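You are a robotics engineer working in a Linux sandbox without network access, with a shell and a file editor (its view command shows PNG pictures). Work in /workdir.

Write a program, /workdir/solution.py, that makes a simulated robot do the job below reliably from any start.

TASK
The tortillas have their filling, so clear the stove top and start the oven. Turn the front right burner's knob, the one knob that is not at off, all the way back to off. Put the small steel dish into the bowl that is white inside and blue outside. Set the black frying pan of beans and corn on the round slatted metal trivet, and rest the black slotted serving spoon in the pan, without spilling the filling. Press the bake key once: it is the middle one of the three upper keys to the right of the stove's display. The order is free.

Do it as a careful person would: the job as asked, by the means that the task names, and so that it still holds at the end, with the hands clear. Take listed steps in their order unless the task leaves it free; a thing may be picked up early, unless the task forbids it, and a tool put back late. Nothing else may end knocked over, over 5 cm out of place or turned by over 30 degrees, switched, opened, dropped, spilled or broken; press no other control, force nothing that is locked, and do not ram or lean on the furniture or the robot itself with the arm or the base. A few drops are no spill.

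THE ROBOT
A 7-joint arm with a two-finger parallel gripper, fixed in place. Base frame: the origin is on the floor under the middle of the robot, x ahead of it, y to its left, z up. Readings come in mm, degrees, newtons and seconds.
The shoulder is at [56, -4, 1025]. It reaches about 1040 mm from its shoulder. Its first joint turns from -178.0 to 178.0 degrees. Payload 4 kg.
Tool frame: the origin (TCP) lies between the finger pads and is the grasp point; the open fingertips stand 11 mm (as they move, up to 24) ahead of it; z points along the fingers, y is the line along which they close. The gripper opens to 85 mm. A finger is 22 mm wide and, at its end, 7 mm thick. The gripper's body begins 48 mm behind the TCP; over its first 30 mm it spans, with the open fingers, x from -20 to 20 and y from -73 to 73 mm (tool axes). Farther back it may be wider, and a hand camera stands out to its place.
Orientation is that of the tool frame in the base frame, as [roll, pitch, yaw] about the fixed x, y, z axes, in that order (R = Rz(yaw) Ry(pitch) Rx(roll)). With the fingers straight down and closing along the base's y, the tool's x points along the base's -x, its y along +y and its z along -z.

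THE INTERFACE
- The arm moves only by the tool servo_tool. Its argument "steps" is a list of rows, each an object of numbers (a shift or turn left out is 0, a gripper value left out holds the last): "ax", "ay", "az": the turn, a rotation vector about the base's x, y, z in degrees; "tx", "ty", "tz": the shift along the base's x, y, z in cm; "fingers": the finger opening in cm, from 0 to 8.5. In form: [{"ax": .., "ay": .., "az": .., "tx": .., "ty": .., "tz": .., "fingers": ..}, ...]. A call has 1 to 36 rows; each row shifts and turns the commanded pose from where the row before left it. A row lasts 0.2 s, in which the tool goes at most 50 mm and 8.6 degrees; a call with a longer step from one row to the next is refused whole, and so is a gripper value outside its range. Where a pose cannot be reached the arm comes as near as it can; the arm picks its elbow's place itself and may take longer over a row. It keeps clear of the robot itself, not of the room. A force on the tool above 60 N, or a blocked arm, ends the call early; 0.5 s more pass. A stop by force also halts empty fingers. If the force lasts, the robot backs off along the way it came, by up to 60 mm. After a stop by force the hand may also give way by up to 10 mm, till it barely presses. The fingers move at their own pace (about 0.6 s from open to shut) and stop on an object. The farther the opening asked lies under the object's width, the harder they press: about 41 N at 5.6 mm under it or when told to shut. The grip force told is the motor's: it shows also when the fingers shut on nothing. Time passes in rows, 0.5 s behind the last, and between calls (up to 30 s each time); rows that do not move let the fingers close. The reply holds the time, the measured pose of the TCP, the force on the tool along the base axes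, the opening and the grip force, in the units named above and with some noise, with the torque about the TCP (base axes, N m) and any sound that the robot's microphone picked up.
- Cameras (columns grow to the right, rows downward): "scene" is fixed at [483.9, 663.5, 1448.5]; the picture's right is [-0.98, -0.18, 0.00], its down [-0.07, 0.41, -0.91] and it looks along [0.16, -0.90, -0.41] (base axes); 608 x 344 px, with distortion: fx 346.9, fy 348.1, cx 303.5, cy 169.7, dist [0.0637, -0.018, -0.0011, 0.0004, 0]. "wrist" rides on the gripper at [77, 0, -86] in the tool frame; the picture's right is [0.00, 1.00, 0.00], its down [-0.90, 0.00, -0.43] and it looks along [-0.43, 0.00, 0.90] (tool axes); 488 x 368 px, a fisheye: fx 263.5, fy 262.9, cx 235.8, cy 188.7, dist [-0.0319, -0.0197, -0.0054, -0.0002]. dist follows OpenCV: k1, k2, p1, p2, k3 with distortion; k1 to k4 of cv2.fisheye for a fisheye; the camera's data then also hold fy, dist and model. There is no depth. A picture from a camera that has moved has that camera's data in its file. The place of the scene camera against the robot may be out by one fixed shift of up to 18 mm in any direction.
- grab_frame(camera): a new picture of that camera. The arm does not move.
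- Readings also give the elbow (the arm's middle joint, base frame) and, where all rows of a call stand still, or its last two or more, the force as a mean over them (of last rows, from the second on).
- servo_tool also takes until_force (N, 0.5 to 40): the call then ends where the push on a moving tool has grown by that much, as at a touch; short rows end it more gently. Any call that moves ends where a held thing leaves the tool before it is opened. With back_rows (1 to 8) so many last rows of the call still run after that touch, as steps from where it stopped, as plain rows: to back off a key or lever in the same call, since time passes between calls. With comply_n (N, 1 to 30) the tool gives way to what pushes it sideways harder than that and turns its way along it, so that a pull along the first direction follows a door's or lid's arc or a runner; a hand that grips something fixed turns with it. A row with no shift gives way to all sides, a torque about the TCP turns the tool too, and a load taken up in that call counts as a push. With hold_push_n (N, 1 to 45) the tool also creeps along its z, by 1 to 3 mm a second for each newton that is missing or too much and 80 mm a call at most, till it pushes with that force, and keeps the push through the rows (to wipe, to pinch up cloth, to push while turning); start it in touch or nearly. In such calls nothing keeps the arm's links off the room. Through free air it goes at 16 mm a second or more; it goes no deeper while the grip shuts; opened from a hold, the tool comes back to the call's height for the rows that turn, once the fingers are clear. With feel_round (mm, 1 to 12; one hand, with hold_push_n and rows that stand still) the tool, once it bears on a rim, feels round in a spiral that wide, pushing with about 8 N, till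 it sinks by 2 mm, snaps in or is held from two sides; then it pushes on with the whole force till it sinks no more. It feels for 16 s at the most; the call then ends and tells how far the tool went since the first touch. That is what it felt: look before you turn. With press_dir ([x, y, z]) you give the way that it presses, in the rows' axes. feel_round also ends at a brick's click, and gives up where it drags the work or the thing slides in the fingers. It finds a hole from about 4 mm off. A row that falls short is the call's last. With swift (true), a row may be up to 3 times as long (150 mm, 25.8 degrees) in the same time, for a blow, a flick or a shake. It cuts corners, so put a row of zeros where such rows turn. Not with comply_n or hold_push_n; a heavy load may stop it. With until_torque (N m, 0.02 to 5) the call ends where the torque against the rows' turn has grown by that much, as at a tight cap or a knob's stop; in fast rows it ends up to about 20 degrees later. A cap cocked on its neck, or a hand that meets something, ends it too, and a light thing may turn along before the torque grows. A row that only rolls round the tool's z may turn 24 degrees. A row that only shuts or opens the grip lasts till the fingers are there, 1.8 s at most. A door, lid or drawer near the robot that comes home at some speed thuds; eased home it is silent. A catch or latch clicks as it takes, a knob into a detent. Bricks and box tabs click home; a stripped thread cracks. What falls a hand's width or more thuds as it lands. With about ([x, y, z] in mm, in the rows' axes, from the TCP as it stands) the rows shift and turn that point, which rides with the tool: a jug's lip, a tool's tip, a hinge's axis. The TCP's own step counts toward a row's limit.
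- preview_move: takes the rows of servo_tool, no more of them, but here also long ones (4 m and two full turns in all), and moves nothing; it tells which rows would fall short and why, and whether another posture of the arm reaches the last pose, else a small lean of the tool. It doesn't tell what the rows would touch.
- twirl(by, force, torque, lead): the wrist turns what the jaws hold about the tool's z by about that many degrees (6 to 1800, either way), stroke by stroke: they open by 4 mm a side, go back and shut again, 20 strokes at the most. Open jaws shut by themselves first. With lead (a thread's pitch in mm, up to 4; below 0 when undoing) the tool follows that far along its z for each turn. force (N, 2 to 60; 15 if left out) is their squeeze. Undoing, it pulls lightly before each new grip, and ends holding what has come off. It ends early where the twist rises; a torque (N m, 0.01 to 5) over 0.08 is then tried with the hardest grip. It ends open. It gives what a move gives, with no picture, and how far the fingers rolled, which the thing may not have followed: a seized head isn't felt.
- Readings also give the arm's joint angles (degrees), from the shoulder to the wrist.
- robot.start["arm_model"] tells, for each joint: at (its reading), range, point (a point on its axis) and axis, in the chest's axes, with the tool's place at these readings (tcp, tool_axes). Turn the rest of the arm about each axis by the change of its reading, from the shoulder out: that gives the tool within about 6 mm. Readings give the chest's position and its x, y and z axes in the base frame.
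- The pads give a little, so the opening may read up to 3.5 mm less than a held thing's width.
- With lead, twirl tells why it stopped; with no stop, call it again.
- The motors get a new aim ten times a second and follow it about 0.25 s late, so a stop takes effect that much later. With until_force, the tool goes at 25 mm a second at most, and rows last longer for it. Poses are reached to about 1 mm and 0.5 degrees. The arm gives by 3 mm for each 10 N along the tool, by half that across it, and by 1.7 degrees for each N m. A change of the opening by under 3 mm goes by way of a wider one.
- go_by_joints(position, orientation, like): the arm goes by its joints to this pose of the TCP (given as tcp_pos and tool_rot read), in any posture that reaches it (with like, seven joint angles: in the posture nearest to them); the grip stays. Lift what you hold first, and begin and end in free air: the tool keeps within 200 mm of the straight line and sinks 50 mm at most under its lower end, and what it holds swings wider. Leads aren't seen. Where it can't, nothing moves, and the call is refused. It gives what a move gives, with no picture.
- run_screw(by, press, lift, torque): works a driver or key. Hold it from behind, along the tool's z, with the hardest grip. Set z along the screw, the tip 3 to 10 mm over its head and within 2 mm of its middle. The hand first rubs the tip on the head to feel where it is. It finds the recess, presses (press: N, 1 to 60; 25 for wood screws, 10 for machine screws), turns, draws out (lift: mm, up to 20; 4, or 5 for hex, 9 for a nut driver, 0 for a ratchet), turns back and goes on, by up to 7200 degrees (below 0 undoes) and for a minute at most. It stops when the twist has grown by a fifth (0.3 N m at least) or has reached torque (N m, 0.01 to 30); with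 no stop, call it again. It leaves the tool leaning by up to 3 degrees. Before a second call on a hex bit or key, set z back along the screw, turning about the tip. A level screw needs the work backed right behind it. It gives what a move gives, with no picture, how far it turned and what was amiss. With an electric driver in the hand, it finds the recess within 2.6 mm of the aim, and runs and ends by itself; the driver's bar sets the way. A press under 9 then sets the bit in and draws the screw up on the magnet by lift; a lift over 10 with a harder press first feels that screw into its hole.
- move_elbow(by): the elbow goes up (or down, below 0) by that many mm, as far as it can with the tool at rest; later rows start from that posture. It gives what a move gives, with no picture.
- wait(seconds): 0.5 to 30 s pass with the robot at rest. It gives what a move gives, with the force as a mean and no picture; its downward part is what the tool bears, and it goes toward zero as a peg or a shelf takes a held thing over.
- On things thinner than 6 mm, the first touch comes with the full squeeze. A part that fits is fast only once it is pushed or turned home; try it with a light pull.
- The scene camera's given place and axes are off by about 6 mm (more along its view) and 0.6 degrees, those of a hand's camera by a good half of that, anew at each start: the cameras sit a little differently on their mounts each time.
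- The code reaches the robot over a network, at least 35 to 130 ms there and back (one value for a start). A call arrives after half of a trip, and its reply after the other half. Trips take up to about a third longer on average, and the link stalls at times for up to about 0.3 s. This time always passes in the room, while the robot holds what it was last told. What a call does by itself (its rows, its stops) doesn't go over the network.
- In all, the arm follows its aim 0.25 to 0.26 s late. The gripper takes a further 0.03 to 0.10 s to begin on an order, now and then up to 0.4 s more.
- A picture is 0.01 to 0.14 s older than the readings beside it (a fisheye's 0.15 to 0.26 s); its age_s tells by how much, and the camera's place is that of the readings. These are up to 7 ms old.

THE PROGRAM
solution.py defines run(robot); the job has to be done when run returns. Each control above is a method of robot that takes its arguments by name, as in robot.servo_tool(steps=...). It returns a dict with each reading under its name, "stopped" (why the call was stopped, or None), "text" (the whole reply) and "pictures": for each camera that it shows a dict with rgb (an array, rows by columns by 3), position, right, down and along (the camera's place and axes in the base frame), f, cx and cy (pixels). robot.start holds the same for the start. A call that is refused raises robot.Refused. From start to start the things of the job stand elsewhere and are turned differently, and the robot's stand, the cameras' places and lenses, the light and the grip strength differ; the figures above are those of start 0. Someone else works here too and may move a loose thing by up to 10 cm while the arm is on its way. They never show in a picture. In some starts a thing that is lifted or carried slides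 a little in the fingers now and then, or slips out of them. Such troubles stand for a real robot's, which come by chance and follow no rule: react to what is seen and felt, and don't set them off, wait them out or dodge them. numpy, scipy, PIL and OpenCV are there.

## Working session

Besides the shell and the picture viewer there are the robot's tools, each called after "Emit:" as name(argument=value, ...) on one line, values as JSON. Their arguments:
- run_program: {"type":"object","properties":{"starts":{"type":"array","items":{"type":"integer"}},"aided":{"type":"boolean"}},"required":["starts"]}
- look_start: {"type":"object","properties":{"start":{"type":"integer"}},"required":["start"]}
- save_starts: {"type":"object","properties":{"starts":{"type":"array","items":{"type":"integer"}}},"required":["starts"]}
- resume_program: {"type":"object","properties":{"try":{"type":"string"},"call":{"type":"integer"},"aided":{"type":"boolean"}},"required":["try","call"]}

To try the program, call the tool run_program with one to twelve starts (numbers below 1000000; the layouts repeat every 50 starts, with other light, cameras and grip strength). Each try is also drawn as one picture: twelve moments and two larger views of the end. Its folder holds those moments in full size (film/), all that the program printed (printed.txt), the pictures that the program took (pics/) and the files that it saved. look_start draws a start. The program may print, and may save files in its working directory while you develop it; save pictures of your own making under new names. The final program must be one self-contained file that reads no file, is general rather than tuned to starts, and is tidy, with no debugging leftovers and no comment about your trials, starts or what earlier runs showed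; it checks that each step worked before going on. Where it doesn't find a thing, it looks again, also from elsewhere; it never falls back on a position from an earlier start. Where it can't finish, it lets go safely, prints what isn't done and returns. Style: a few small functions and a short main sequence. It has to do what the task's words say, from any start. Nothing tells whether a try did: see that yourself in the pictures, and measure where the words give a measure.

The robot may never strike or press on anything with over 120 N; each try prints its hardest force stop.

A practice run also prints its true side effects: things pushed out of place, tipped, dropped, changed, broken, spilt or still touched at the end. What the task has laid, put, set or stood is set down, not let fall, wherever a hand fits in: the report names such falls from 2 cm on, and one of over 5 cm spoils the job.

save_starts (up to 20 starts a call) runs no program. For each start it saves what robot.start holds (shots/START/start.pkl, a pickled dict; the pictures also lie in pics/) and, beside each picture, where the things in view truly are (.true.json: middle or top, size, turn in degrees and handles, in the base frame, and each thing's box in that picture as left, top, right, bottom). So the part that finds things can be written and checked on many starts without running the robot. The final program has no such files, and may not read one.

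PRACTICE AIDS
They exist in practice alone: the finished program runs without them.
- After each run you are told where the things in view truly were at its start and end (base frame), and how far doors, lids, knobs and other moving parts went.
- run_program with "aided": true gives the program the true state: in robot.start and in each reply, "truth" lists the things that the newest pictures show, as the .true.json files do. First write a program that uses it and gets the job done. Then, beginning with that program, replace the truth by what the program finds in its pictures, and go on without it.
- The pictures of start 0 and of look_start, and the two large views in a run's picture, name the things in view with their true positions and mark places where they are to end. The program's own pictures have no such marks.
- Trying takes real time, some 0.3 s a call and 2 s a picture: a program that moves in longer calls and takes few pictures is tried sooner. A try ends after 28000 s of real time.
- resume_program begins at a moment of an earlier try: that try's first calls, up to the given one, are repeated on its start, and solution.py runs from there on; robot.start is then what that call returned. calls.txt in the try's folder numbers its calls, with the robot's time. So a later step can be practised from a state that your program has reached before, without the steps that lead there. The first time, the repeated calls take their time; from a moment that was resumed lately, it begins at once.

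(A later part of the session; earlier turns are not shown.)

```bash
cd /workdir; cat src/c_steps.py
```

```text
# ---------------------------------------------------------------- looking for things

# For each thing: how it is spotted, from how far and at what slant, and the places to look over.
SEARCHES = {
    "pan": (spot_pan, 380, 0, [[170, 0], [30, -350], [100, -600]]),
    "bowl": (spot_bowl, 300, 40, [[80, -620], [100, -820], [100, -380]]),
    "dish": (spot_dish, 250, 0, [[400, 250], [170, 240], [200, -130], [100, -400], [100, -650]]),
    "spoon": (spot_spoon, 330, 0, [[200, -470], [60, -350], [150, -700], [300, 150]]),
    "trivet": (spot_trivet, 300, 0, [[30, -370], [60, -600], [200, -280]]),
}


def face(arm, place, distance, slant=0, swing=0):
    """Turn the wrist camera on a place, as nearly from that distance and slant as the arm allows."""
    sight = turn(Y, 8 - CAMERA_TILT)[:3, 2]
    options = list(itertools.product((1, 0.85, 1.2), (-25, 0, 25), range(0, 61, 10), (0, 180)))
    poses = [pointing(place, arm.bearing(place) + side, lean + (CAMERA_TILT - 8) * (1 if roll == 0 else -1), roll)
             @ shift(-CAMERA - part * distance * sight) for part, side, lean, roll in options]
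    costs = [abs(lean - slant) + 3 * max(slant - lean, 0) + 0.1 * abs(side - swing) + 30 * abs(part - 1)
             for part, side, lean, _ in options]
    arm.begin([[pose] for pose in poses], 85, np.array(costs))


def sighting(arm, name, near, reach):
    """The thing's pose in a new picture, or None."""
    view = arm.picture()
    for other, points in arm.things.items():
        if not other.startswith(name):
            view.hide(points)
    return SEARCHES[name][0](view, near, reach)


def find(arm, name):
    """Look where the thing was last seen, then over the likely places. Gives its pose as seen from close by."""
    _, distance, slant, places = SEARCHES[name]
    looks = [(np.append(place, COUNTER_Z), 1.3 * distance) for place in places]
    if name in arm.seen:
        looks.insert(0, (arm.seen[name][:3, 3], distance))
    for (lean, swing), (place, away) in itertools.product(((0, 0), (20, 25)), looks):
        for _ in range(3):
            face(arm, place + 30 * Z, away, slant + lean, swing)
            pose = sighting(arm, name, place, 0.9 * away)
            if pose is None:
                break
            if away == distance and np.linalg.norm(pose[:2, 3] - place[:2]) < 30:
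                note(arm, name, pose)
                return pose
            place, away = pose[:3, 3], distance
    raise Trouble(f"the {name} is not to be seen")


def note(arm, name, pose):
    """Remember where a thing is, and keep clear of it if it stands tall."""
    arm.seen[name] = pose
    if name == "bowl":
        arm.things["bowl"] = apply(pose, shell(BOWL, 4))
    if name == "pan":
        arm.things["pan"] = apply(pose, shell(PAN, 8))
        arm.things["pan handle"] = apply(pose, np.vstack(surfaces(HANDLE)))
        if arm.spoon_in_pan is not None:
            arm.things["pan spoon"] = apply(pose @ arm.spoon_in_pan, np.vstack(surfaces(SPOON)))


def check_same_place(name, before, now, slack=15):
    if now is not None and np.linalg.norm(now[:2, 3] - before[:2, 3]) > slack:
        raise Trouble(f"the {name} has been moved")


def check_unmoved(arm, name, elsewhere=None):
    """A last look from where the hand is, or from elsewhere if that shows nothing."""
    here, before = arm.aim, arm.seen[name]
    now = sighting(arm, name, before[:3, 3], 120)
    if now is None and elsewhere is not None:
        arm.move(elsewhere)
        now = sighting(arm, name, before[:3, 3], 120)
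        arm.move(here, touch=6)
    check_same_place(name, before, now)


# ---------------------------------------------------------------- the kitchen

def find_stove(arm):
    """Look ahead and to both sides till the stove is made out; from then on work in its frame."""
    for tilt, azimuth in itertools.product((20, 5), (0, 30, -30)):
        arm.begin([[pointing(arm.shoulder + reach * heading(azimuth) + 300 * Z, azimuth, tilt, 180)]
                   for reach in (220, 270)], 85, np.array([0, 5]))
        stove = spot_stove(arm.picture())
        if stove is not None:
            return arm.work_in(stove)
    raise Trouble("the stove is not to be seen")


def calibrate_camera(arm):
    """Tell how the wrist camera sits on its mount, from the fingertips seen against the counter."""
    find(arm, "pan")
    arm.grip(50)
    fits = []
    for y, slant in ((-250, 0), (-400, 0), (-650, 20), (-750, 40)):
        face(arm, [130, y, COUNTER_Z], 280, slant)
        fits.append(measure_fingers(arm.view("wrist", arm.pose), arm.opening))
    offsets, scores = np.split(np.array(fits), [3], axis=1)
    if scores.max() < 0.35:
        raise Trouble("the fingertips are not to be seen")
    arm.camera_error = -np.median(offsets[scores[:, 0] > 0.85 * scores.max()], 0)


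def survey_kitchen(arm):
    for slant, y in itertools.product((10, 30), (0, -100, 100)):
        face(arm, [150, y, STOVE_Z], 500, slant)
        stove = measure_stove(arm.picture())
        if stove is not None:
            return arm.work_in(stove)
    raise Trouble("the edges of the stove are not to be seen")


# ---------------------------------------------------------------- taking and putting

def approach(grasp, gap):
    """The path to a grasp: over the thing, before it, next to it, at it."""
    return [shift(90 * Z) @ grasp @ shift(-gap * Z), grasp @ shift(-(gap + 60) * Z), grasp @ shift(-gap * Z), grasp]


def pick(arm, name, paths, costs, opening):
    """Take a thing along the best of the paths. Returns that path's number."""
    arm.grip(opening)
    number = arm.begin(paths, opening, costs)
    over, before, near, grasp = paths[number]
    arm.way_out = [before, over]
    arm.move(before)
    if arm.move(near, touch=6):
        raise Trouble("the fingers met something on the way down")
    check_unmoved(arm, name, before)
    if arm.move(grasp, touch=6) and np.linalg.norm(arm.aim[:3, 3] - grasp[:3, 3]) > 6:
        raise Trouble("the fingers met something on the way in")
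    arm.grip(0)
    arm.way_out, arm.taken_from = [], (over, grasp)
    arm.move(shift(30 * Z) @ arm.aim, step=10)
    arm.move(over)
    check_grip(arm)
    return number


def riding(in_hand, balls):
    """A held thing's balls in the tool frame."""
    return np.c_[apply(in_hand, balls[:, :3]), balls[:, 3]]


def check_grip(arm):
    if arm.opening < 1.5:
        arm.taken_from, arm.held = None, NOTHING
        raise Trouble("the fingers are empty")


def put(arm, over, rest, opening, slack, early=20):
    """Lower the held thing from over its place till it rests, let go and draw back."""
    arm.way_out = [over]
    if arm.move(shift(-slack * Z) @ rest, touch=2.5) and arm.aim[2, 3] > rest[2, 3] + early:
        raise Trouble("something is in the way below")
    arm.grip(opening)
    arm.way_out, arm.taken_from, arm.held = [], None, NOTHING
    arm.move(arm.aim @ shift(-25 * Z), step=10)
    arm.move(over)


def withdraw(arm):
    """Get the hand into free air, and put back what it still holds."""
    way, arm.way_out = arm.way_out, []
    arm.move(*way)
    if arm.taken_from is not None and arm.opening > 1.5:
        over, grasp = arm.taken_from
        arm.travel(over, arm.plan([[over, grasp]], arm.opening)[1])
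        put(arm, over, grasp, arm.opening + 15, 3, np.inf)
    arm.taken_from, arm.held = None, NOTHING


# ---------------------------------------------------------------- the knob

def at_knob(knob, tilt, right, up, back=0.0):
    """Fingers down before the knob, their tips offset from the middle of its bar; higher up, farther out."""
    out = np.interp(up, [8, 60, 190], [3, 25, 35]) + back
    return pointing(knob - right * Y + up * KNOB_UP - out * X, 0, tilt, 180) @ shift([14, 0, -24])


def find_knob(arm, tilt):
    """The knob's place and how far it is turned from off."""
    arm.move(at_knob(KNOB, tilt, 0, 60))
    arm.grip(56)
    for right, up in ((0, 60), (0, 45), (10, 80), (-10, 80)):
        arm.move(at_knob(KNOB, tilt, right, up))
        found = spot_knob(arm.picture())
        if found is not None:
            return found
    raise Trouble("the knob is not to be seen")


def push_knob(arm, knob, tilt, angle):
    """Push the right end of the bar down with the shut fingers."""
    arc = [at_knob(knob, tilt, 7.5 + 14 * np.cos(a) + 6 * np.sin(a), 6 * np.cos(a) - 14 * np.sin(a))
           for a in np.radians(np.linspace(max(80 - angle, 0), 75, 6))]
    arm.grip(0)
    arm.move(at_knob(knob, tilt, 21, 40), shift(8 * KNOB_UP) @ arc[0])
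    arm.move(*arc, touch=15)
    arm.move(at_knob(knob, tilt, 20, 0, 4), at_knob(knob, tilt, 20, 40))


def pinch_knob(arm, knob, tilt):
    """Shut the fingers on the bar, which sets it upright."""
    arm.move(at_knob(knob, tilt, 0, 40))
    arm.move(at_knob(knob, tilt, 0, 8, 3), at_knob(knob, tilt, 0, -14), touch=8)
    arm.grip(7)
    arm.load()
    arm.grip(56)
    arm.move(at_knob(knob, tilt, 0, -12, 6), at_knob(knob, tilt, 0, 40), step=10)


def turn_knob_off(arm):
    find(arm, "pan")
    tilts = np.array([4, 8, 12, 16, 20])
    paths = [[at_knob(KNOB, tilt, 0, up) for up in (190, 60, 8, -14)] for tilt in tilts]
    number = arm.begin(paths, 50, 2 * tilts)
    arm.way_out, tilt, pinched = paths[number][1::-1], tilts[number], False
    for _ in range(6):
        knob, angle = find_knob(arm, tilt)
        if pinched and angle < 3.5:
            return withdraw(arm)
        pinched = angle < 28
        if pinched:
            pinch_knob(arm, knob, tilt)
        else:
            push_knob(arm, knob, tilt, angle)
    raise Trouble("the knob is not at off")


# ---------------------------------------------------------------- the dish

def rim_pinch(side, lean, flare=28):
    """A tool pose in the dish's frame that pinches its rim, leaning along the wall, camera up."""
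    return (turn(Z, side) @ shift([-DISH_R, 0, DISH_H]) @ turn(Y, -flare) @ turn(X, lean) @ turn(X, 180)
            @ turn(Z, -90 * np.sign(lean)) @ shift(-13 * Z))


def pick_dish(arm, dish):
    """Pinch the dish's rim and lift it. Returns the dish's pose in the tool frame."""
    options = list(itertools.product(range(-180, 180, 10), (-50, -42, -35, 35, 42, 50), (28, 18)))
    pinches = [dish @ rim_pinch(*option) for option in options]
    paths = [approach(pinch, 40) for pinch in pinches]
    costs = np.array([abs(abs(lean) - 42) + 2 * (28 - flare) for _, lean, flare in options])
    side, lean, _ = options[pick(arm, "dish", paths, costs, 22)]
    in_hand = np.linalg.inv(rim_pinch(side, lean))
    arm.held = riding(in_hand, np.c_[ring(DISH_R - 12, DISH_H / 2, 8), np.full(8, 16)])
    return in_hand


def ways_into_bowl(arm, bowl, in_hand):
    """Paths that bring the held dish down into the bowl, and what each costs."""
    centre, wall = bowl[:3, 3], np.array(BOWL, float)
    points = apply(in_hand, shell(DISH, 10))
    paths, costs = [], []
    for swing, tilt, roll in itertools.product((-15, 0, 15), range(25, 65, 5), range(-50, 51, 10)):
        pose = pointing([0, 0, 0], arm.bearing(centre) + swing, tilt, roll)
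        slope = np.degrees(np.arccos((pose @ in_hand)[2, 2]))
        for ahead in (0, 8) if slope < 36 else ():
            centred = shift(ahead * heading(arm.bearing(centre)) - apply(pose @ in_hand, DISH_H / 2 * Z)) @ pose
            spots = apply(centred, points)
            height = (np.interp(np.hypot(spots[:, 0], spots[:, 1]), *wall.T) - spots[:, 2]).max()
            for spare in (0, 8, 16):
                paths.append([shift(centre + (height + up) * Z) @ centred for up in (120, spare)])
                costs.append(2 * (height + 2 * spare) + 0.5 * slope)
    return paths, np.array(costs)


def dish_is_in_bowl(arm):
    bowl = find(arm, "bowl")
    face(arm, bowl[:3, 3] + 30 * Z, 280)
    return shows_dish(arm.picture(), bowl)


def dish_into_bowl(arm):
    if dish_is_in_bowl(arm):
        return
    find(arm, "pan")
    in_hand = pick_dish(arm, find(arm, "dish"))
    paths, costs = ways_into_bowl(arm, find(arm, "bowl"), in_hand)
    number, posture = arm.plan(paths, 10, costs)
    over, rest = paths[number]
    arm.travel(over, posture)
    check_grip(arm)
    put(arm, over, rest, 16, 4)
    if not dish_is_in_bowl(arm):
        raise Trouble("the dish is not in the bowl")


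# ---------------------------------------------------------------- the spoon

SPOON_GRIP = np.array([-10.0, 0.0, 28.0])                                       # where it balances
SPOON_AT_REST = shift([35, 0, 22]) @ turn(Y, 4) @ shift(-SPOON_HEAD_X * X)      # head on the filling, handle on the rim


def pick_spoon(arm, spoon):
    """Pinch the spoon's shaft and lift it. Returns its pose in the tool frame."""
    options = list(itertools.product(range(-50, 51, 10), range(-40, 41, 8), (0, 180)))
    pinches = [spoon @ shift(SPOON_GRIP) @ turn(X, across) @ pointing([0, 0, 0], 0, along, roll) @ shift(-14 * Z)
               for along, across, roll in options]
    paths = [approach(pinch, 50) for pinch in pinches]
    costs = np.array([0.3 * abs(along) + 1.5 * abs(across) for along, across, _ in options])
    in_hand = np.linalg.inv(pinches[pick(arm, "spoon", paths, costs, 36)]) @ spoon
    arm.held = riding(in_hand, SPOON)
    return in_hand


def spoon_is_in_pan(arm):
    """Whether its handle sticks out over the rim where it was laid."""
    pan = find(arm, "pan")
    if arm.spoon_in_pan is not None:
        spoon = pan @ arm.spoon_in_pan
        for slant, swing in ((0, 0), (30, 25), (30, -25)):
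            face(arm, apply(spoon, SPOON[1, :3]), 280, slant, swing)
            if shows_spoon(arm.picture(), spoon):
                return True
    return False


def spoon_into_pan(arm):
    if spoon_is_in_pan(arm):
        return
    in_hand = pick_spoon(arm, find(arm, "spoon"))
    arm.spoon_in_pan = None
    arm.forget("pan spoon")
    pan, sides = find(arm, "pan"), np.arange(-30, 76, 15)
    rests = [pan @ turn(Z, side) @ SPOON_AT_REST @ np.linalg.inv(in_hand) for side in sides]
    number, posture = arm.plan([[shift(130 * Z) @ rest, rest] for rest in rests], 25, 0.5 * np.abs(sides - 45))
    over = shift(130 * Z) @ rests[number]
    arm.travel(over, posture)
    check_grip(arm)
    check_unmoved(arm, "pan")
    put(arm, over, rests[number], 30, 10, 25)
    arm.spoon_in_pan = turn(Z, sides[number]) @ SPOON_AT_REST
    if not spoon_is_in_pan(arm):
        raise Trouble("the spoon is not in the pan")


# ---------------------------------------------------------------- the pan

HOOK = np.array([257.0, 0.0, 87.0])          # where the handle is held
HOOKED, LOOSE = 37.0, 62.0                   # rolls of the hand at which it bears the handle and is free of it
GIVE = 5.5                                   # how far the wrist rolls back under the load
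PAN_MIDDLE, PAN_WEIGHT = np.array([38.0, 0.0, 25.0]), 16.0


def hook(pan, roll, back=0.0, up=0.0):
    """The open hand lying level across the pan's handle, its fingers rolled up from level by that angle.

    The pan is too heavy for a pinch. Rolled to HOOKED, one finger bears the handle from below and
    the other holds its end down.
    """
    return shift(up * Z) @ pan @ shift(HOOK + (8 - back) * Y) @ turn(Y, -roll) @ pointing([0, 0, 0], 90, 90)


def carry_poses(pan, goal):
    """The pan's poses on its way, at the height from which it starts or at which it ends."""
    start, end = (shift((max(pan[2, 3], goal[2, 3]) - pose[2, 3]) * Z) @ pose for pose in (pan, goal))
    return [start] + between(start, end, np.linalg.norm(end[:3, 3] - start[:3, 3]) / 5.5 + 1e-3, 361)


def carry_path(pan, goal):
    return ([hook(pan, LOOSE, 45, 90), hook(pan, LOOSE, 45), hook(pan, LOOSE)]
            + [hook(pose, HOOKED, up=35) for pose in carry_poses(pan, goal)]
            + [hook(goal, HOOKED), hook(goal, LOOSE), hook(goal, LOOSE, 42), hook(goal, LOOSE, 42, 90)])


def on_trivet(arm, handle):
    """The pan's pose on the trivet with its handle toward that azimuth, its rim clear of the bowl."""
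    centre = arm.seen["trivet"][:3, 3] - 8 * heading(handle)
    if "bowl" in arm.seen:
        away = centre - arm.seen["bowl"][:3, 3]
        centre = centre + np.clip(PAN_R + BOWL_R + 6 - np.linalg.norm(away), 0, 30) * unit(away)
    return standing(centre + TRIVET_H * Z, handle)


def plan_carry(arm, pan, twists):
    """How far to turn the pan where it stands, its pose on the trivet and the posture to begin in."""
    options, paths, costs = [], [], []
    for twist, handle in itertools.product(twists, range(-170, -60, 5)):
        goal = on_trivet(arm, handle)
        overhang = max(0, FURNITURE[0, 0] - apply(goal, HANDLE[-1, :3])[0])
        options.append((twist, goal))
        paths.append(carry_path(pan @ turn(Z, twist), goal))
        costs.append(abs(twist) + 30 * (twist != 0) + 0.2 * overhang)
    in_hand = np.linalg.inv(hook(np.eye(4), HOOKED))
    burdens = np.outer([0] * 3 + [1] * 8 + [0] * 3, np.append(apply(in_hand, PAN_MIDDLE), PAN_WEIGHT))
    arm.forget("pan", "pan handle", "pan spoon")
    try:
        number, posture = arm.plan(paths, 85, np.array(costs), riding(in_hand, HANDLE[-2:]), burdens)
    finally:
        note(arm, "pan", pan)
    return *options[number], posture


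def twist_pan(arm, pan, twist):
    """Turn the pan where it stands, by its handle pinched from above."""
    options = list(itertools.product((0, 15, 30), (0, 180)))
    paths = []
    for tilt, roll in options:
        pinch = shift(HOOK) @ pointing([0, 0, 0], 0, tilt, roll) @ shift(-8 * Z)
        arc = [pan @ turn(Z, part) @ pinch for part in np.linspace(0, twist, 7)]
        paths.append([shift(90 * Z) @ arc[0]] + arc + [shift(90 * Z) @ arc[-1]])
    arm.grip(65)
    arm.forget("pan handle")
    try:
        number, posture = arm.plan(paths, 65, np.array([tilt for tilt, _ in options]))
    finally:
        note(arm, "pan", pan)
    path = paths[number]
    arm.travel(path[0], posture)
    check_unmoved(arm, "pan")
    try:
        if not arm.move(path[1], touch=6):
            arm.grip(0)
            check_grip(arm)
            arm.move(*path[2:-1], step=10)
    finally:
        arm.grip(65)
        arm.move(shift(90 * Z) @ arm.aim)


def weight_borne(arm):
    return -arm.load()[0][2]


def reach_round_handle(arm, pan, posture):
    arm.grip(85)
    arm.travel(hook(pan, LOOSE, 45, 90), posture)
    arm.way_out = [hook(pan, LOOSE, 45, 90)]
    if arm.move(hook(pan, LOOSE, 45), touch=5):
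        raise Trouble("the hand met something on the way down")
    arm.way_out.insert(0, arm.aim)
    check_same_place("pan", pan, spot_grip(arm.picture(), pan))
    if arm.move(hook(pan, LOOSE), touch=5):
        raise Trouble("the fingers met the pan's handle on the way in")
    arm.way_out = []


def set_pan_down(arm, pan):
    """Lower the hooked pan to that pose, ease the hook and draw the hand out."""
    arm.move(hook(pan, HOOKED - GIVE), step=5)
    arm.move(hook(pan, HOOKED), angle=1)
    arm.move(hook(pan, LOOSE), angle=3)
    for _ in range(3):
        if weight_borne(arm) > 3:
            pan = shift(-6 * Z) @ pan
            arm.move(hook(pan, LOOSE), step=3)
    arm.move(hook(pan, LOOSE, 42), hook(pan, LOOSE, 42, 90), step=15)
    note(arm, "pan", pan)


def carry_pan(arm, pan, goal, posture):
    """Carry the pan to its goal, while the fixed camera watches the trivet. After trouble, bring it back."""
    trivet = arm.seen["trivet"]
    watched = watch_trivet(arm.view("scene"), trivet)
    reach_round_handle(arm, pan, posture)
    rest, way_back = pan, []
    try:
        arm.move(hook(pan, HOOKED), angle=3)
        arm.move(hook(pan, HOOKED - GIVE, up=8), angle=1)
        for pose in carry_poses(pan, goal):
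            arm.move(hook(pose, HOOKED - GIVE, up=38), step=12 if way_back else 6, angle=2)
            way_back.insert(0, arm.aim)
            if weight_borne(arm) < 0.6 * PAN_WEIGHT:
                raise Trouble("the pan does not hang in the hand")
            check_same_place("trivet", trivet if watched is None else watched,
                             watch_trivet(arm.view("scene"), trivet), 70 if watched is None else 25)
        rest, way_back = goal, []
    finally:
        arm.move(*way_back, step=12, angle=2)
        set_pan_down(arm, rest)


def pan_is_on_trivet(arm):
    pan = find(arm, "pan")
    return ("trivet" in arm.seen and pan[2, 3] == TRIVET_Z
            and np.linalg.norm(pan[:2, 3] - on_trivet(arm, azimuth_of(pan[:3, 0]))[:2, 3]) < 25)


def pan_onto_trivet(arm):
    if pan_is_on_trivet(arm):
        return
    find(arm, "trivet")
    twist, goal, posture = plan_carry(arm, arm.seen["pan"], (0, -20, -10, 10, 15, 20, 25, 30, 35, 40))
    if twist:
        twist_pan(arm, arm.seen["pan"], twist)
        find(arm, "pan")
        find(arm, "trivet")
        _, goal, posture = plan_carry(arm, arm.seen["pan"], (0,))
    carry_pan(arm, arm.seen["pan"], goal, posture)
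    if not pan_is_on_trivet(arm):
        raise Trouble("the pan is not on the trivet")


# ---------------------------------------------------------------- the key

def at_key(key, gap, swing, tilt, roll):
    """The shut fingers held askew, so that one corner of their tips stands before the key."""
    pose = pointing(key - gap * KEY_AXIS, swing, tilt, roll)
    return pose @ shift(-np.sign(KEY_AXIS @ pose[:3, :3]) * [10.5, 7, 24])


def find_key(arm, slant):
    arm.grip(50)
    for gap in (45, 70, 100):
        arm.move(at_key(KEY, gap, *slant))
        key = spot_key(arm.picture())
        if key is not None:
            return key[:3, 3]
    raise Trouble("the display is not to be seen")


def press_bake_key(arm):
    if arm.key_touched:
        raise Trouble("the key may have been pressed, and is not pressed again")
    options = list(itertools.product((18, -18, 26, -26), (60, 68), (0, 180)))
    paths = [[at_key(KEY, gap, *slant) for gap in (110, 12, -15)] for slant in options]
    costs = np.array([abs(swing) + tilt + roll / 10 for swing, tilt, roll in options])
    number, posture = arm.plan(paths, 0, costs, touching=1)
    slant = options[number]
    arm.travel(paths[number][0], posture)
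    arm.way_out = paths[number][:1]
    key = find_key(arm, slant)
    arm.grip(0)
    arm.move(at_key(key, 9, *slant))
    arm.key_touched = True
    heard = arm.press(KEY_AXIS, 6)
    arm.key_touched = "click" in heard
    arm.move(at_key(key, 25, *slant))
    withdraw(arm)
    if not arm.key_touched:
        raise Trouble("the key did not click")


# ---------------------------------------------------------------- the job

def attempt(arm, step, tries=4):
    """Do a step, beginning it anew after trouble. Returns whether it is done."""
    for _ in range(tries):
        try:
            withdraw(arm)
            step(arm)
            return True
        except Trouble as trouble:
            print(f"{step.__name__}: {trouble}")
    return False


def run(robot):
    arm = Arm(robot)
    placings = [dish_into_bowl, spoon_into_pan, pan_onto_trivet]
    left = steps = [turn_knob_off, *placings, press_bake_key]
    if all(attempt(arm, step) for step in (find_stove, calibrate_camera, survey_kitchen)):
        left = [step for step in steps if not attempt(arm, step)]
        # Once more: what failed is tried again, and what was placed is checked.
        left = [step for step in steps if step in left + placings and not attempt(arm, step, 2)]
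    attempt(arm, withdraw)
    print("Not done: " + ", ".join(step.__name__ for step in left) if left else "All done.")
```

```bash
cd /workdir; cat src/b_vision.py; cat src/d_dev.py; cat build.sh lg.sh rep.py
```

```text
# ---------------------------------------------------------------- seeing

class View:
    """A picture with its camera, placed in the working frame."""

    def __init__(self, data, frame):
        self.data = data
        self.position = apply(frame, data["position"])
        self.axes = np.array([data["right"], data["down"], data["along"]]) @ frame[:3, :3].T
        red, green, blue = np.log(cv2.GaussianBlur(data["rgb"].astype(np.float32), (0, 0), 0.7) + 12).transpose(2, 0, 1)
        self.white = np.minimum(np.minimum(red, green), blue)
        self.light = np.maximum(np.maximum(red, green), blue)
        self.blue = blue - np.maximum(red, green)
        self.hidden = np.zeros(red.shape, np.uint8)

    def project(self, points):
        """The columns and rows of points; NaN beyond the rim of the lens."""
        x, y, z = np.moveaxis(((points - self.position) @ self.axes.T).astype(np.float32), -1, 0)
        off_axis = np.hypot(x, y) + 1e-6
        angle, k = np.arctan2(off_axis, z), self.data["dist"]
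        if self.data["model"] == "fisheye":
            radius = angle * np.polyval([k[3], k[2], k[1], k[0], 1], angle ** 2)
        else:
            radius = np.tan(angle) * np.polyval([k[4], k[1], k[0], 1], np.tan(angle) ** 2)
        scale = np.where(angle < 1.03, radius / off_axis, np.nan)
        return self.data["cx"] + self.data["f"] * x * scale, self.data["cy"] + self.data["fy"] * y * scale

    def sample(self, image, points):
        """An image's values where the points appear; NaN where they are out of sight."""
        columns, rows = np.nan_to_num(self.project(points), nan=-9)
        return map_coordinates(np.where(self.hidden, np.nan, image), [rows, columns], order=1, cval=np.nan)

    def hide(self, points):
        """Leave out the part of the picture that a thing with these points covers."""
        pixels = np.transpose(self.project(points))
        pixels = pixels[np.isfinite(pixels[:, 0])].round().astype(np.int32)
        if len(pixels) > 2:
            cv2.fillConvexPoly(self.hidden, cv2.convexHull(pixels), 1)


def edge(corners, normal, spacing):
    """Points along a line, each with the direction in which the picture brightens."""
    lines = [np.linspace(a, b, int(np.linalg.norm(np.subtract(b, a)) / spacing) + 2) for a, b in zip(corners, corners[1:])]
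    return np.array([[point, normal] for point in np.vstack(lines)], float)


def rim(radius, z, count):
    """The edge of a dark disc."""
    return np.stack([ring(radius, z, count), ring(1, 0, count)], 1)


def mirrored(edges):
    return np.vstack([edges, edges * [1, -1, 1]])


def outline(profile, spacing):
    """The edge of a dark thing that lies along x, from its (x, half width, z) profile."""
    return mirrored(np.vstack([edge([a, b], unit(np.cross(Z, np.subtract(b, a))), spacing)[1:]
                               for a, b in zip(profile, profile[1:])]))


def stripe(middle, along, across, count):
    """Both edges of a dark line, from half its length and half its width."""
    return np.array([[point + side, unit(side)] for point in np.linspace(middle - along, middle + along, count)
                     for side in (across, -across)])


def placed(places, points):
    """A model's points for each of several places (x, y, z, azimuth)."""
    ahead, left = heading(places[:, None, 3]), heading(places[:, None, 3] + 90)
    return places[:, None, :3] + points[:, :1] * ahead + points[:, 1:2] * left + points[:, 2:] * Z


def grid(centre, spans, steps):
    counts = np.round(np.divide(spans, np.maximum(steps, 1e-9)))
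    ranges = [middle + step * np.arange(-count, count + 1) for middle, step, count in zip(centre, steps, counts)]
    return np.stack(np.meshgrid(*ranges), -1).reshape(-1, len(ranges))


class Pattern:
    """The edges by which a thing is known: they show as a rise of about contrast within gap to each side."""

    def __init__(self, edges, gap, contrast, channel="white", either_way=False):
        self.edges, self.gap, self.contrast = np.vstack(edges), gap, contrast
        self.channel, self.either_way = channel, either_way

    def clarity(self, view, places, gap=0.0):
        """How clearly the edges show at each place, up to 1. Those out of sight count as half missing."""
        image, scores = getattr(view, self.channel), []
        points, across = self.edges[:, 0], max(gap, self.gap) * self.edges[:, 1]
        for some in np.array_split(places, len(places) // 4000 + 1):
            rise = view.sample(image, placed(some, points + across)) - view.sample(image, placed(some, points - across))
            rise = np.tanh((np.abs(rise) if self.either_way else rise) / self.contrast)
            scores.append(2 * np.nansum(rise, 1) / (len(points) + np.isfinite(rise).sum(1)))
        return np.concatenate(scores)

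    def fit(self, view, places, steps):
        """Refine the best few of the places, from the given steps down. Gives the best place and its clarity."""
        steps, found = np.array(steps, float), [(np.zeros(4), -1.0)]
        coarse = max(*steps[:3], self.gap)
        scores = self.clarity(view, places, coarse)
        for _ in range(min(4, len(places))):
            place = places[scores.argmax()]
            scores[np.all(np.abs(places - place) <= 3 * steps, axis=1)] = -1
            for part in 0.5 ** np.arange(1, 4 + np.log2(coarse / self.gap)):
                nearby = grid(place, 2 * part * steps, part * steps)
                rated = self.clarity(view, nearby, part * coarse)
                place = nearby[rated.argmax()]
            found.append((place, rated.max()))
        return max(found, key=lambda choice: choice[1])


# ---------------------------------------------------------------- what the things look like

KNOB = np.array([0.0, 0.0, 838.0])           # where the knob's bar rises from its disc
KNOB_UP, KNOB_OUT = unit([0.13, 0, 0.99]), unit([-0.99, 0, 0.13])
KEY = np.array([588.0, 190.0, 1144.0])
KEY_AXIS = unit([0.98, 0, -0.21])
KEY_UP = np.cross(KEY_AXIS, Y)

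# Vessels are (radius, height) profiles, handles are rows of balls (x, y, z, radius).
DISH_R, DISH_H = 42.0, 23.0
DISH = [(0, 0), (26, 0), (35, 10), (DISH_R, DISH_H)]
BOWL_R, BOWL_H = 72.0, 67.0
BOWL = [(0, 8), (27, 8), (44, 19), (57, 34), (66, 51), (BOWL_R, BOWL_H)]
TRIVET_R, TRIVET_H = 90.0, 18.0
TRIVET_Z = COUNTER_Z + TRIVET_H
PAN_R, PAN_H = 156.0, 49.5
PAN = [(0, 15), (115, 15), (140, 25), (PAN_R, PAN_H)]
HANDLE = np.array([[168, 0, 50, 10], [183, 0, 62, 10], [208, 0, 74, 12], [233, 0, 81, 13], [258, 0, 87, 14],
                   [283, 0, 92, 15], [308, 0, 96, 16], [328, 0, 98, 16], [345, 0, 99, 14]], float)
SPOON = np.array([[-160, 0, 7, 12], [-130, 0, 12, 13], [-100, 0, 16, 13], [-70, 0, 21, 12], [-40, 0, 25, 8],
                  [-10, 0, 28, 7], [20, 0, 29, 7], [50, 0, 27, 7], [85, 0, 13, 14], [120, -25, 12, 16],
                  [120, 25, 12, 16], [155, 0, 12, 17]], float)
SPOON_HEAD_X = 117.0
BURNER = np.array([180.0, 53.0, GRATE_Z])

STOVE = Pattern([edge([[-122, -135, 910], [-122, -800, 910]], X, 25),           # the counter's front
                 edge([[-115, -129, 908], [500, -129, 908]], -Y, 30),           # its end at the stove
                 edge([[60, 299, 959], [470, 299, 959]], -Y, 30),               # the baking sheet
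                 edge([[13, 350, 968], [13, 570, 968]], -X, 25),
                 edge([[330, -58, 924], [490, -58, 924]], -Y, 30),              # the right grate
                 edge([[330, 170, 935], [490, 170, 935]], Y, 30)], 2.5, 0.5)
STOVE_WITH_PAN = Pattern([STOVE.edges[::2], rim(PAN_R, PAN_H, 24) + [BURNER, 0 * Z]], 5, 0.5)
DISPLAY = Pattern([edge([middle - half, middle + half], normal, 3) for middle, half, normal in (    # from the bake key
    (67.5 * Y + 15 * KEY_UP, 26 * Y, KEY_UP), (67.5 * Y - 11 * KEY_UP, 26 * Y, -KEY_UP),
    (39 * Y + 2 * KEY_UP, 11 * KEY_UP, -Y), (96 * Y + 2 * KEY_UP, 11 * KEY_UP, Y))], 1, 0.8)
POINTER = stripe(23 * KNOB_OUT + 11.5 * KNOB_UP, 5.5 * KNOB_UP, 1.2 * Y, 12)
BAR = stripe(20 * KNOB_OUT - 15 * KNOB_UP, 7 * KNOB_UP, 6.3 * Y, 10) * [[1], [-1]]
KNOB_PANEL = Pattern([POINTER + [77.2 * Y, 0 * Y],                              # the next knob and two seams
                      stripe(-13 * KNOB_OUT + 41 * KNOB_UP, 16 * Y, 1.4 * KNOB_UP, 9),
                      stripe(-13 * KNOB_OUT - 30.5 * KNOB_UP - 48 * Y, 12 * Y, 2.5 * KNOB_UP, 7)], 1.2, 0.2)
DISH_DISC = Pattern([rim(DISH_R, DISH_H, 48)], 3, 0.15)
DISH_RIM = Pattern([rim(DISH_R, DISH_H, 72)], 1.5, 0.15, either_way=True)
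BOWL_OUTSIDE = Pattern([np.roll(rim(BOWL_R + 1, BOWL_H, 72), 16, 0)[:33]], 1.5, 0.15, "blue")
TRIVET_RIM = Pattern([rim(TRIVET_R, TRIVET_H - 6, 48)], 2, 0.5)
PAN_RIM = Pattern([rim(PAN_R, PAN_H - 2.5, 48)], 4, 0.8)
PAN_GRIP = Pattern([outline([[200, 13, 67], [258, 14.5, 84], [310, 16, 94], [345, 15, 95], [357, 5, 95]], 8)], 4, 0.8)
WHOLE_PAN = Pattern([rim(PAN_R, PAN_H - 2.5, 72), PAN_GRIP.edges], 2, 0.8)
GRIP_FROM_SIDE = Pattern([edge([[195, 0, 77], [210, 0, 84], [240, 0, 93], [280, 0, 100], [320, 0, 104]], Z, 10),
                          edge([[195, 0, 59], [230, 0, 69], [270, 0, 76], [320, 0, 82]], -Z, 10),
                          edge([[193, 0, 62], [193, 0, 72]], -X, 1)], 2.5, 0.4, "light")
SPOON_HEAD = Pattern([rim(42, 16, 24)], 8, 0.5)
SPOON_OUTLINE = np.array([                                                      # from the middle of its head
    [-292, 3, 4], [-285, 11, 4], [-250, 13, 7], [-215, 12.5, 11], [-175, 10, 17], [-162, 6.5, 20], [-75, 6, 24],
    [-54, 9, 18], [-35, 26, 16], [-15, 36.5, 16], [8, 40, 16], [30, 35, 16], [45, 22, 17], [53, 2, 17]])
WHOLE_SPOON = Pattern([outline(SPOON_OUTLINE, 15)], 2, 0.5)
SPOON_TAIL = Pattern([outline(SPOON_OUTLINE[:4] + 250 * X, 6)], 3, 0.3)


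def fingertips(opening):
    """The outline of the finger pads as the wrist camera sees them, in the tool frame."""
    half, tip = opening / 2, tip_reach(opening) - 1
    return Pattern([mirrored(edge([[7.7, half, tip], [-13.3, half, tip], [-13.3, half, tip - 30]], -Y, 2.5)),
                    mirrored(edge([[8.7, half + 1, tip], [8.7, half + 5.5, tip]], unit([1, 0, 1]), 0.6)),
                    mirrored(edge([[8.7, half + 6.5, tip - 1], [8.7, half + 6.5, tip - 5]], Y, 2))], 0.5, 0.5)


# ---------------------------------------------------------------- spotting things in a picture

def worktop(near, reach, step, radius=0.0):
    """Places on the stove top and the counter that have room for a thing of that radius."""
    places = grid([*near[:2], 0, 0], [reach, reach, 0, 0], [step, step, 0, 0])
    x, y = places[:, :2].T
    places[:, 2] = np.where(y > -122, STOVE_Z, COUNTER_Z)
    free = (np.hypot(x - near[0], y - near[1]) < reach) & (x > np.where(y > -122, 12, -122)) & (y < 620)
    for box in FURNITURE[(FURNITURE[:, 4] < 950) & (FURNITURE[:, 5] > 950 - 10 * (radius > 0))]:
        free &= (x < box[0] - radius) | (x > box[1] + radius) | (y < box[2] - radius) | (y > box[3] + radius)
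    return places[free]


def turned(places, step):
    return (places[:, None] + np.outer(np.arange(-180, 180, step), [0, 0, 0, 1])).reshape(-1, 4)


def pose_if_clear(place, score, least):
    return standing(place[:3], place[3]) if score > least else None


def light_inside(view, places, radius, z):
    """Those places where nothing within the ring is much darker than what is round it."""
    inside = view.sample(view.white, placed(places, np.vstack([ring(part * radius, z, 8) for part in (0.3, 0.6, 0.8)])))
    outside = view.sample(view.white, placed(places, ring(1.4 * radius, z, 12)))
    dark = inside < np.sort(np.nan_to_num(outside), 1)[:, -4:-3] - 1
    return places[(dark.sum(1) < 2) & (np.isfinite(inside).sum(1) > 10)]


def spot_stove(view):
    """From anywhere before it; only roughly."""
    steps = [20, 20, 0, 3]
    return pose_if_clear(*STOVE_WITH_PAN.fit(view, grid([400, 0, 0, 0], [300, 450, 0, 90], steps), steps), 0.4)


def measure_stove(view):
    steps = [5, 5, 0, 1]
    return pose_if_clear(*STOVE.fit(view, grid([0, 0, 0, 0], [40, 40, 0, 6], steps), steps), 0.45)


def measure_fingers(view, opening):
    """How far the fingertips seem to be from their place in the tool frame, and how clearly they show."""
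    steps = [2, 2, 2, 0]
    place, score = fingertips(opening).fit(view, grid([0, 0, 0, 0], [12, 12, 12, 0], steps), steps)
    return np.append(place[:3], score)


def spot_dish(view, near, reach):
    places = light_inside(view, worktop(near, reach, 5, 25), DISH_R, DISH_H)
    place, score = DISH_DISC.fit(view, places, [5, 5, 0, 0])
    steps = [1, 1, 0, 0]
    return pose_if_clear(DISH_RIM.fit(view, grid(place, [9, 9, 0, 0], steps), steps)[0], score, 0.5)


def spot_bowl(view, near, reach):
    """Goes by the blue outside under the near half of its rim."""
    places = light_inside(view, worktop(near, reach, 4, 50), BOWL_R, BOWL_H)
    places[:, 3] = azimuth_of((view.position - places[:, :3]).T)
    return pose_if_clear(*BOWL_OUTSIDE.fit(view, places, [4, 4, 0, 0]), 0.4)


def spot_trivet(view, near, reach):
    return pose_if_clear(*TRIVET_RIM.fit(view, worktop(near, reach, 6, 60), [6, 6, 0, 0]), 0.5)


def spot_spoon(view, near, reach):
    places = worktop(near, reach + 120, 6, 10)
    heads = places[np.argsort(-SPOON_HEAD.clarity(view, places))[:150]]
    place, score = WHOLE_SPOON.fit(view, turned(heads, 2), [6, 6, 0, 2])
    place[:3] -= SPOON_HEAD_X * heading(place[3])
    return pose_if_clear(place, score, 0.5)


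def spot_pan(view, near, reach):
    places = worktop(near, reach, 10)
    places[:, 2] = np.where(places[:, 1] > -70, GRATE_Z, TRIVET_Z)
    place, _ = PAN_RIM.fit(view, places, [10, 10, 0, 0])
    place, grip = PAN_GRIP.fit(view, turned(place[None], 1), [0, 0, 0, 1])
    place, score = WHOLE_PAN.fit(view, place[None], [3, 3, 6, 1])
    place[2] = min(GRATE_Z, TRIVET_Z, COUNTER_Z, key=lambda level: abs(level - place[2]))
    return pose_if_clear(place, min(score, grip), 0.35)


def spot_grip(view, pan):
    """Where the pan is, by its handle seen from the side."""
    steps = [4, 4, 0, 0]
    places = grid([*pan[:3, 3], azimuth_of(pan[:3, 0])], [100, 100, 0, 0], steps)
    return pose_if_clear(*GRIP_FROM_SIDE.fit(view, places, steps), 0)


def watch_trivet(view, trivet):
    """Where a distant camera sees the trivet."""
    pixel, steps = np.linalg.norm(view.position - trivet[:3, 3]) / view.data["f"], [8, 8, 0, 0]
    places = grid([*trivet[:3, 3], 0], [140, 140, 0, 0], steps)
    return pose_if_clear(*Pattern([TRIVET_RIM.edges], pixel, 0.5).fit(view, places, steps), 0.55)


def spot_key(view):
    steps = [3, 3, 0, 0]
    return pose_if_clear(*DISPLAY.fit(view, grid([*KEY, 0], [25, 25, 0, 0], steps), steps), 0.6)


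def best_turn(view, edges, places, angles):
    """At which of the angles and places the edges on the knob show best, and how clearly."""
    scores = np.array([Pattern([apply(turn(KNOB_OUT, angle), edges)], 1.2, 0.4).clarity(view, places) for angle in angles])
    angle, place = np.unravel_index(scores.argmax(), scores.shape)
    return angles[angle], places[place], scores.max()


def spot_knob(view):
    """The knob's place and how far it is turned from off, or None."""
    steps = [1, 1, 0, 0]
    place, panel = KNOB_PANEL.fit(view, grid([*KNOB, 0], [14, 14, 0, 0], steps), steps)
    angle, place, score = best_turn(view, POINTER, place[None], np.arange(-10, 190))
    if angle < 45:
        places = grid(place, [0, 2.4, 0, 0], [0, 0.3, 0, 0])
        angle, place, score = best_turn(view, np.vstack([POINTER, BAR]), places, angle + np.arange(-15, 15, 0.5))
    return (place[:3], angle) if min(panel, score) > 0.2 else None


def shows_dish(view, bowl):
    """Whether a grey ring lies in the white bowl."""
    wall, floor = (view.sample(view.white, bowl[:3, 3] + ring(radius, z)) for radius, z in ((64, 50), (36, 28)))
    return np.nanmedian(wall) - np.nanpercentile(floor, 30) > 0.18


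def shows_spoon(view, spoon):
    """Whether the end of the spoon's handle is about where that pose has it."""
    steps = [6, 6, 0, 3]
    places = grid([*apply(spoon, SPOON[1, :3]) - 12 * Z, azimuth_of(spoon[:3, 0])], [48, 48, 0, 18], steps)
    return SPOON_TAIL.fit(view, places, steps)[1] > 0.6


# ---- development only: logging and picture store
import pickle as _pk, sys as _sys
np.set_printoptions(suppress=True, precision=1, linewidth=200)
_LOG=open('log.txt','w'); _PICS=[]; _TRUTH={}; _NEW={}; _R=[]
def _log(*a): print(*a,file=_LOG,flush=True)
def _where():
    f=_sys._getframe(2); n=[]
    while f and f.f_code.co_name not in('run','_run0','attempt'):
        if not f.f_code.co_name.startswith(('_','<')): n.append(f'{f.f_code.co_name}:{f.f_lineno}')
        f=f.f_back
    return '<'.join(n[:7])
def _P(r):
    p=shift(r['tcp_pos']); p[:3,:3]=Rotation.from_euler('xyz',r['tool_rot'],degrees=True).as_matrix(); return p
def _c(t): return np.array(t.get('centre',t.get('top')),float)
class _Rob:
    def __init__(s,r): s._r=r; s.start=r.start; s.Refused=r.Refused; s.n=0; s.arm=None; s._t(r.start); _R.append(s)
    def _t(s,r):
        if r.get('pictures'): _NEW.clear()
        for t in r.get('truth') or []:
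            o=_TRUTH.get(t['name'])
            if o and s.arm and np.linalg.norm(_c(o)-_c(t))>6 and s.arm.taken_from is None and not any(k in _where() for k in('carry_pan','twist_pan')):
                B=np.linalg.inv(s.arm.to_base); _log('## MOVED',t['name'],apply(B,_c(o)),apply(B,_c(t)),o.get('yaw'),t.get('yaw'),t.get('tilt'),'call',s.n)
            _TRUTH[t['name']]=_NEW[t['name']]=t
    def __getattr__(s,name):
        def call(**k):
            s.n+=1
            try: r=getattr(s._r,name)(**k)
            except s.Refused as e: _log(s.n,name,'REFUSED',e,{a:np.round(b).tolist() for a,b in k.items() if a!='steps'},_where()); raise
            s._t(r); A=s.arm; B=A.to_base
            if name=='grab_frame':
                _PICS.append(dict(n=s.n,where=_where(),cam=k['camera'],data=r['pictures'][k['camera']],to_base=B.copy(),tcp=A.pose,w=A.opening,truth=dict(_NEW) if r.get('truth') else None,known=dict(_TRUTH),err=A.camera_error.copy(),held=A.held,things={a:b[::3] for a,b in A.things.items()},seen=dict(A.seen)))
                _log(s.n,'PIC',len(_PICS)-1,k['camera'],np.array(r['tcp_pos'])-A.reading['tcp_pos'] if 'tcp_pos' in r else '',_where())
            elif 'tcp_pos' in r:
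                known={'stopped','text','clock','tcp_pos','tool_rot','force','moment','gripper_width','grasp_force','joint angles','elbow',"joints allow a turn about the tool's z of",'chest position','chest axes','truth','pictures','mean force','stops so far'}
                _log(s.n,name[:5],'t%.0f'%r['clock'],apply(np.linalg.inv(B),r['tcp_pos']),'e',*[v.round(0).astype(int) for v in difference(A.aim,np.linalg.inv(B)@_P(r))] if name=='wait' else '','F',np.array(r['force'])@B[:3,:3],'M',np.round(np.array(r['moment'])@B[:3,:3],2).tolist(),'w',r['gripper_width'],r['grasp_force'],'q',np.round(r['joint angles']).astype(int),(r['stopped'] or '')[:70],{a:b for a,b in r.items() if a not in known and not a.startswith('stopped in')} or '',_where())
            return r
        return call
def _tinit(s,*a): Exception.__init__(s,*a); _log('## TROUBLE',*a,'call',_R[0].n,_where())
Trouble.__init__=_tinit
_init0=Arm.__init__
def _init(s,robot): robot.arm=s; _init0(s,robot)
Arm.__init__=_init
_NAMES=dict(spot_dish='small steel dish',spot_bowl='leftover bowl',spot_trivet='trivet',watch_trivet='trivet',spot_spoon='black slotted spoon',spot_pan='frying pan',spot_grip='frying pan',spot_key='bake key',spot_stove='front right burner knob',measure_stove='front right burner knob')
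def _err(fn,place):
    t=_TRUTH.get(_NAMES.get(fn))
    if not t: return ''
    B=_R[0].arm.to_base; c=apply(np.linalg.inv(B),_c(t)); a0=azimuth_of(B[:3,0]); az=place[3]
    if 'stove' in fn: az=round(azimuth_of(-np.array(t['axis']))/45)*45-a0
    if fn=='spot_spoon': az=azimuth_of(c-apply(np.linalg.inv(B),t['handles'][0]))
    if t['name']=='frying pan': a=t['yaw']-a0; c=apply(standing(c,a),[-98,0,-53]); az=a-5.5
    return 'err %.1f %.1f %.1f'%(*(place[:2]-c[:2]),wrap(place[3]-az))
_pic0=pose_if_clear
def pose_if_clear(place,score,least):
    fn=_sys._getframe(1).f_code.co_name
    _log('#S',fn,'pic',len(_PICS)-1,'%.2f'%score,'ok' if score>least else 'NO',*['%.1f'%v for v in place],_err(fn,place)); return _pic0(place,score,least)
def _wrap(fn):
    f0=globals()[fn]
    def _f(*a):
        r=f0(*a); _log('#S',fn,'pic',len(_PICS)-1,r,*([_TRUTH.get('front right burner knob',{}).get('now')] if 'knob' in fn else [])); return r
    globals()[fn]=_f
for _n in('spot_knob','shows_dish','shows_spoon','measure_fingers'): _wrap(_n)
_run0=run
def run(robot):
    try: _run0(_Rob(robot))
    finally: _pk.dump(_PICS,open('pics.pkl','wb'))
#!/bin/bash
# build.sh final | dev | truth
cd /workdir/src
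case $1 in
final) cat a_core.py b_vision.py c_steps.py > ../solution.py;;
dev) cat a_core.py b_vision.py c_steps.py d_dev.py > ../solution.py;;
truth) cat a_core.py b_vision.py c_steps.py d_dev.py e_truth.py > ../solution.py;;
esac
python3 -c "compile(open('/workdir/solution.py').read(),'s','exec')"
#!/bin/bash
# lg.sh RUNDIR from to
awk -v a=$2 -v b=$3 '{ if ($1+0>0) n=$1+0; if (n>=a && n<=b) print }' runs/$1/log.txt | sed -E 's/q \[[^]]*\]//; s/servo:[0-9]+<//; s/go_by_joints:[0-9]+<//; s/view:[0-9]+<picture:[0-9]+<//; s/:[0-9]+//g; s/ +/ /g; s/\[ /[/g; s/ M \[[^]]*\]//; s/the commanded pose is.*one//' | cut -c1-${4:-150}
"""rep.py RUN.. [-s] : troubles/moves per run; -s: score statistics"""
import sys,glob,re,numpy as np
from collections import defaultdict
S=defaultdict(list); K=[]; runs=[a for a in sys.argv[1:] if a[0]!='-']
for d in sorted(sum((glob.glob(f'/workdir/runs/{r}*') for r in runs),[])):
    try: L=open(d+'/log.txt').read().split('\n')
    except Exception: continue
    n=d.split('/')[-1].replace('_start','s')
    for l in L:
        w=l.split()
        if l.startswith('##') and '-q' not in sys.argv and not(l.startswith('## MOVED') and 0): print(n,l[3:150])
        if "'heard'" in l and 'press:' not in l and 'knob' not in l: print(n,'HEARD',w[0],re.search(r"'heard': '([^']*)",l).group(1),l.split('<',1)[-1][:70])
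        if l.startswith('#S spot_knob'):
            m=re.search(r'float64\(([-\d.]+)\)\) (\S+)',l); K.append((n,float(m.group(1)),m.group(2)) if m else (n,None,l.split()[-1]))
        elif l.startswith(('#S shows','#S measure_f')): S[w[1]].append((n+'.'+w[3],w[4]))
        elif l.startswith('#S'): S[w[1]].append((n+'.'+w[3],float(w[4]),w[5]=='ok',np.array(w[11:14],float) if 'err' in l else None))
if '-s' in sys.argv:
    np.set_printoptions(suppress=True,precision=1)
    for f,R in S.items():
        if f=='measure_fingers': continue
        if f.startswith('shows'): print(f,sum(r[1]=='True' for r in R),'of',len(R)); continue
        if R[0][3] is None and not any(r[3] is not None for r in R): print(f,'ok',sum(r[2] for r in R),'of',len(R),np.percentile([100*r[1] for r in R],[0,10,50,90])); continue
        R=[r for r in R if r[3] is not None]; lim=60 if f in('watch_trivet','spot_stove') else 15
        T=[r for r in R if np.hypot(*r[3][:2])<lim]; F=[r for r in R if np.hypot(*r[3][:2])>=lim]; E=np.array([r[3] for r in T if r[2]])
        print(f,'n',len(R),'true scores',np.percentile([100*r[1] for r in T],[0,10,50]),'rej',sum(not r[2] for r in T),'mean',E.mean(0),'sd',E.std(0),'max',np.abs(E).max(0),'| false',[(r[0],r[1]) for r in sorted(F,key=lambda r:-r[1])[:3]])
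    K=[k for k in K if k[2]!='None']
    if K:
        for lo,hi in((-5,5),(5,60),(60,99)):
            e=[k[1]-float(k[2]) for k in K if k[1] is not None and lo<float(k[2])<=hi]
            if e: print('knob',lo,hi,len(e),np.round([np.mean(e),np.std(e),min(e),max(e)],1),end='; ')
        print('unseen',[k[0] for k in K if k[1] is None])
```

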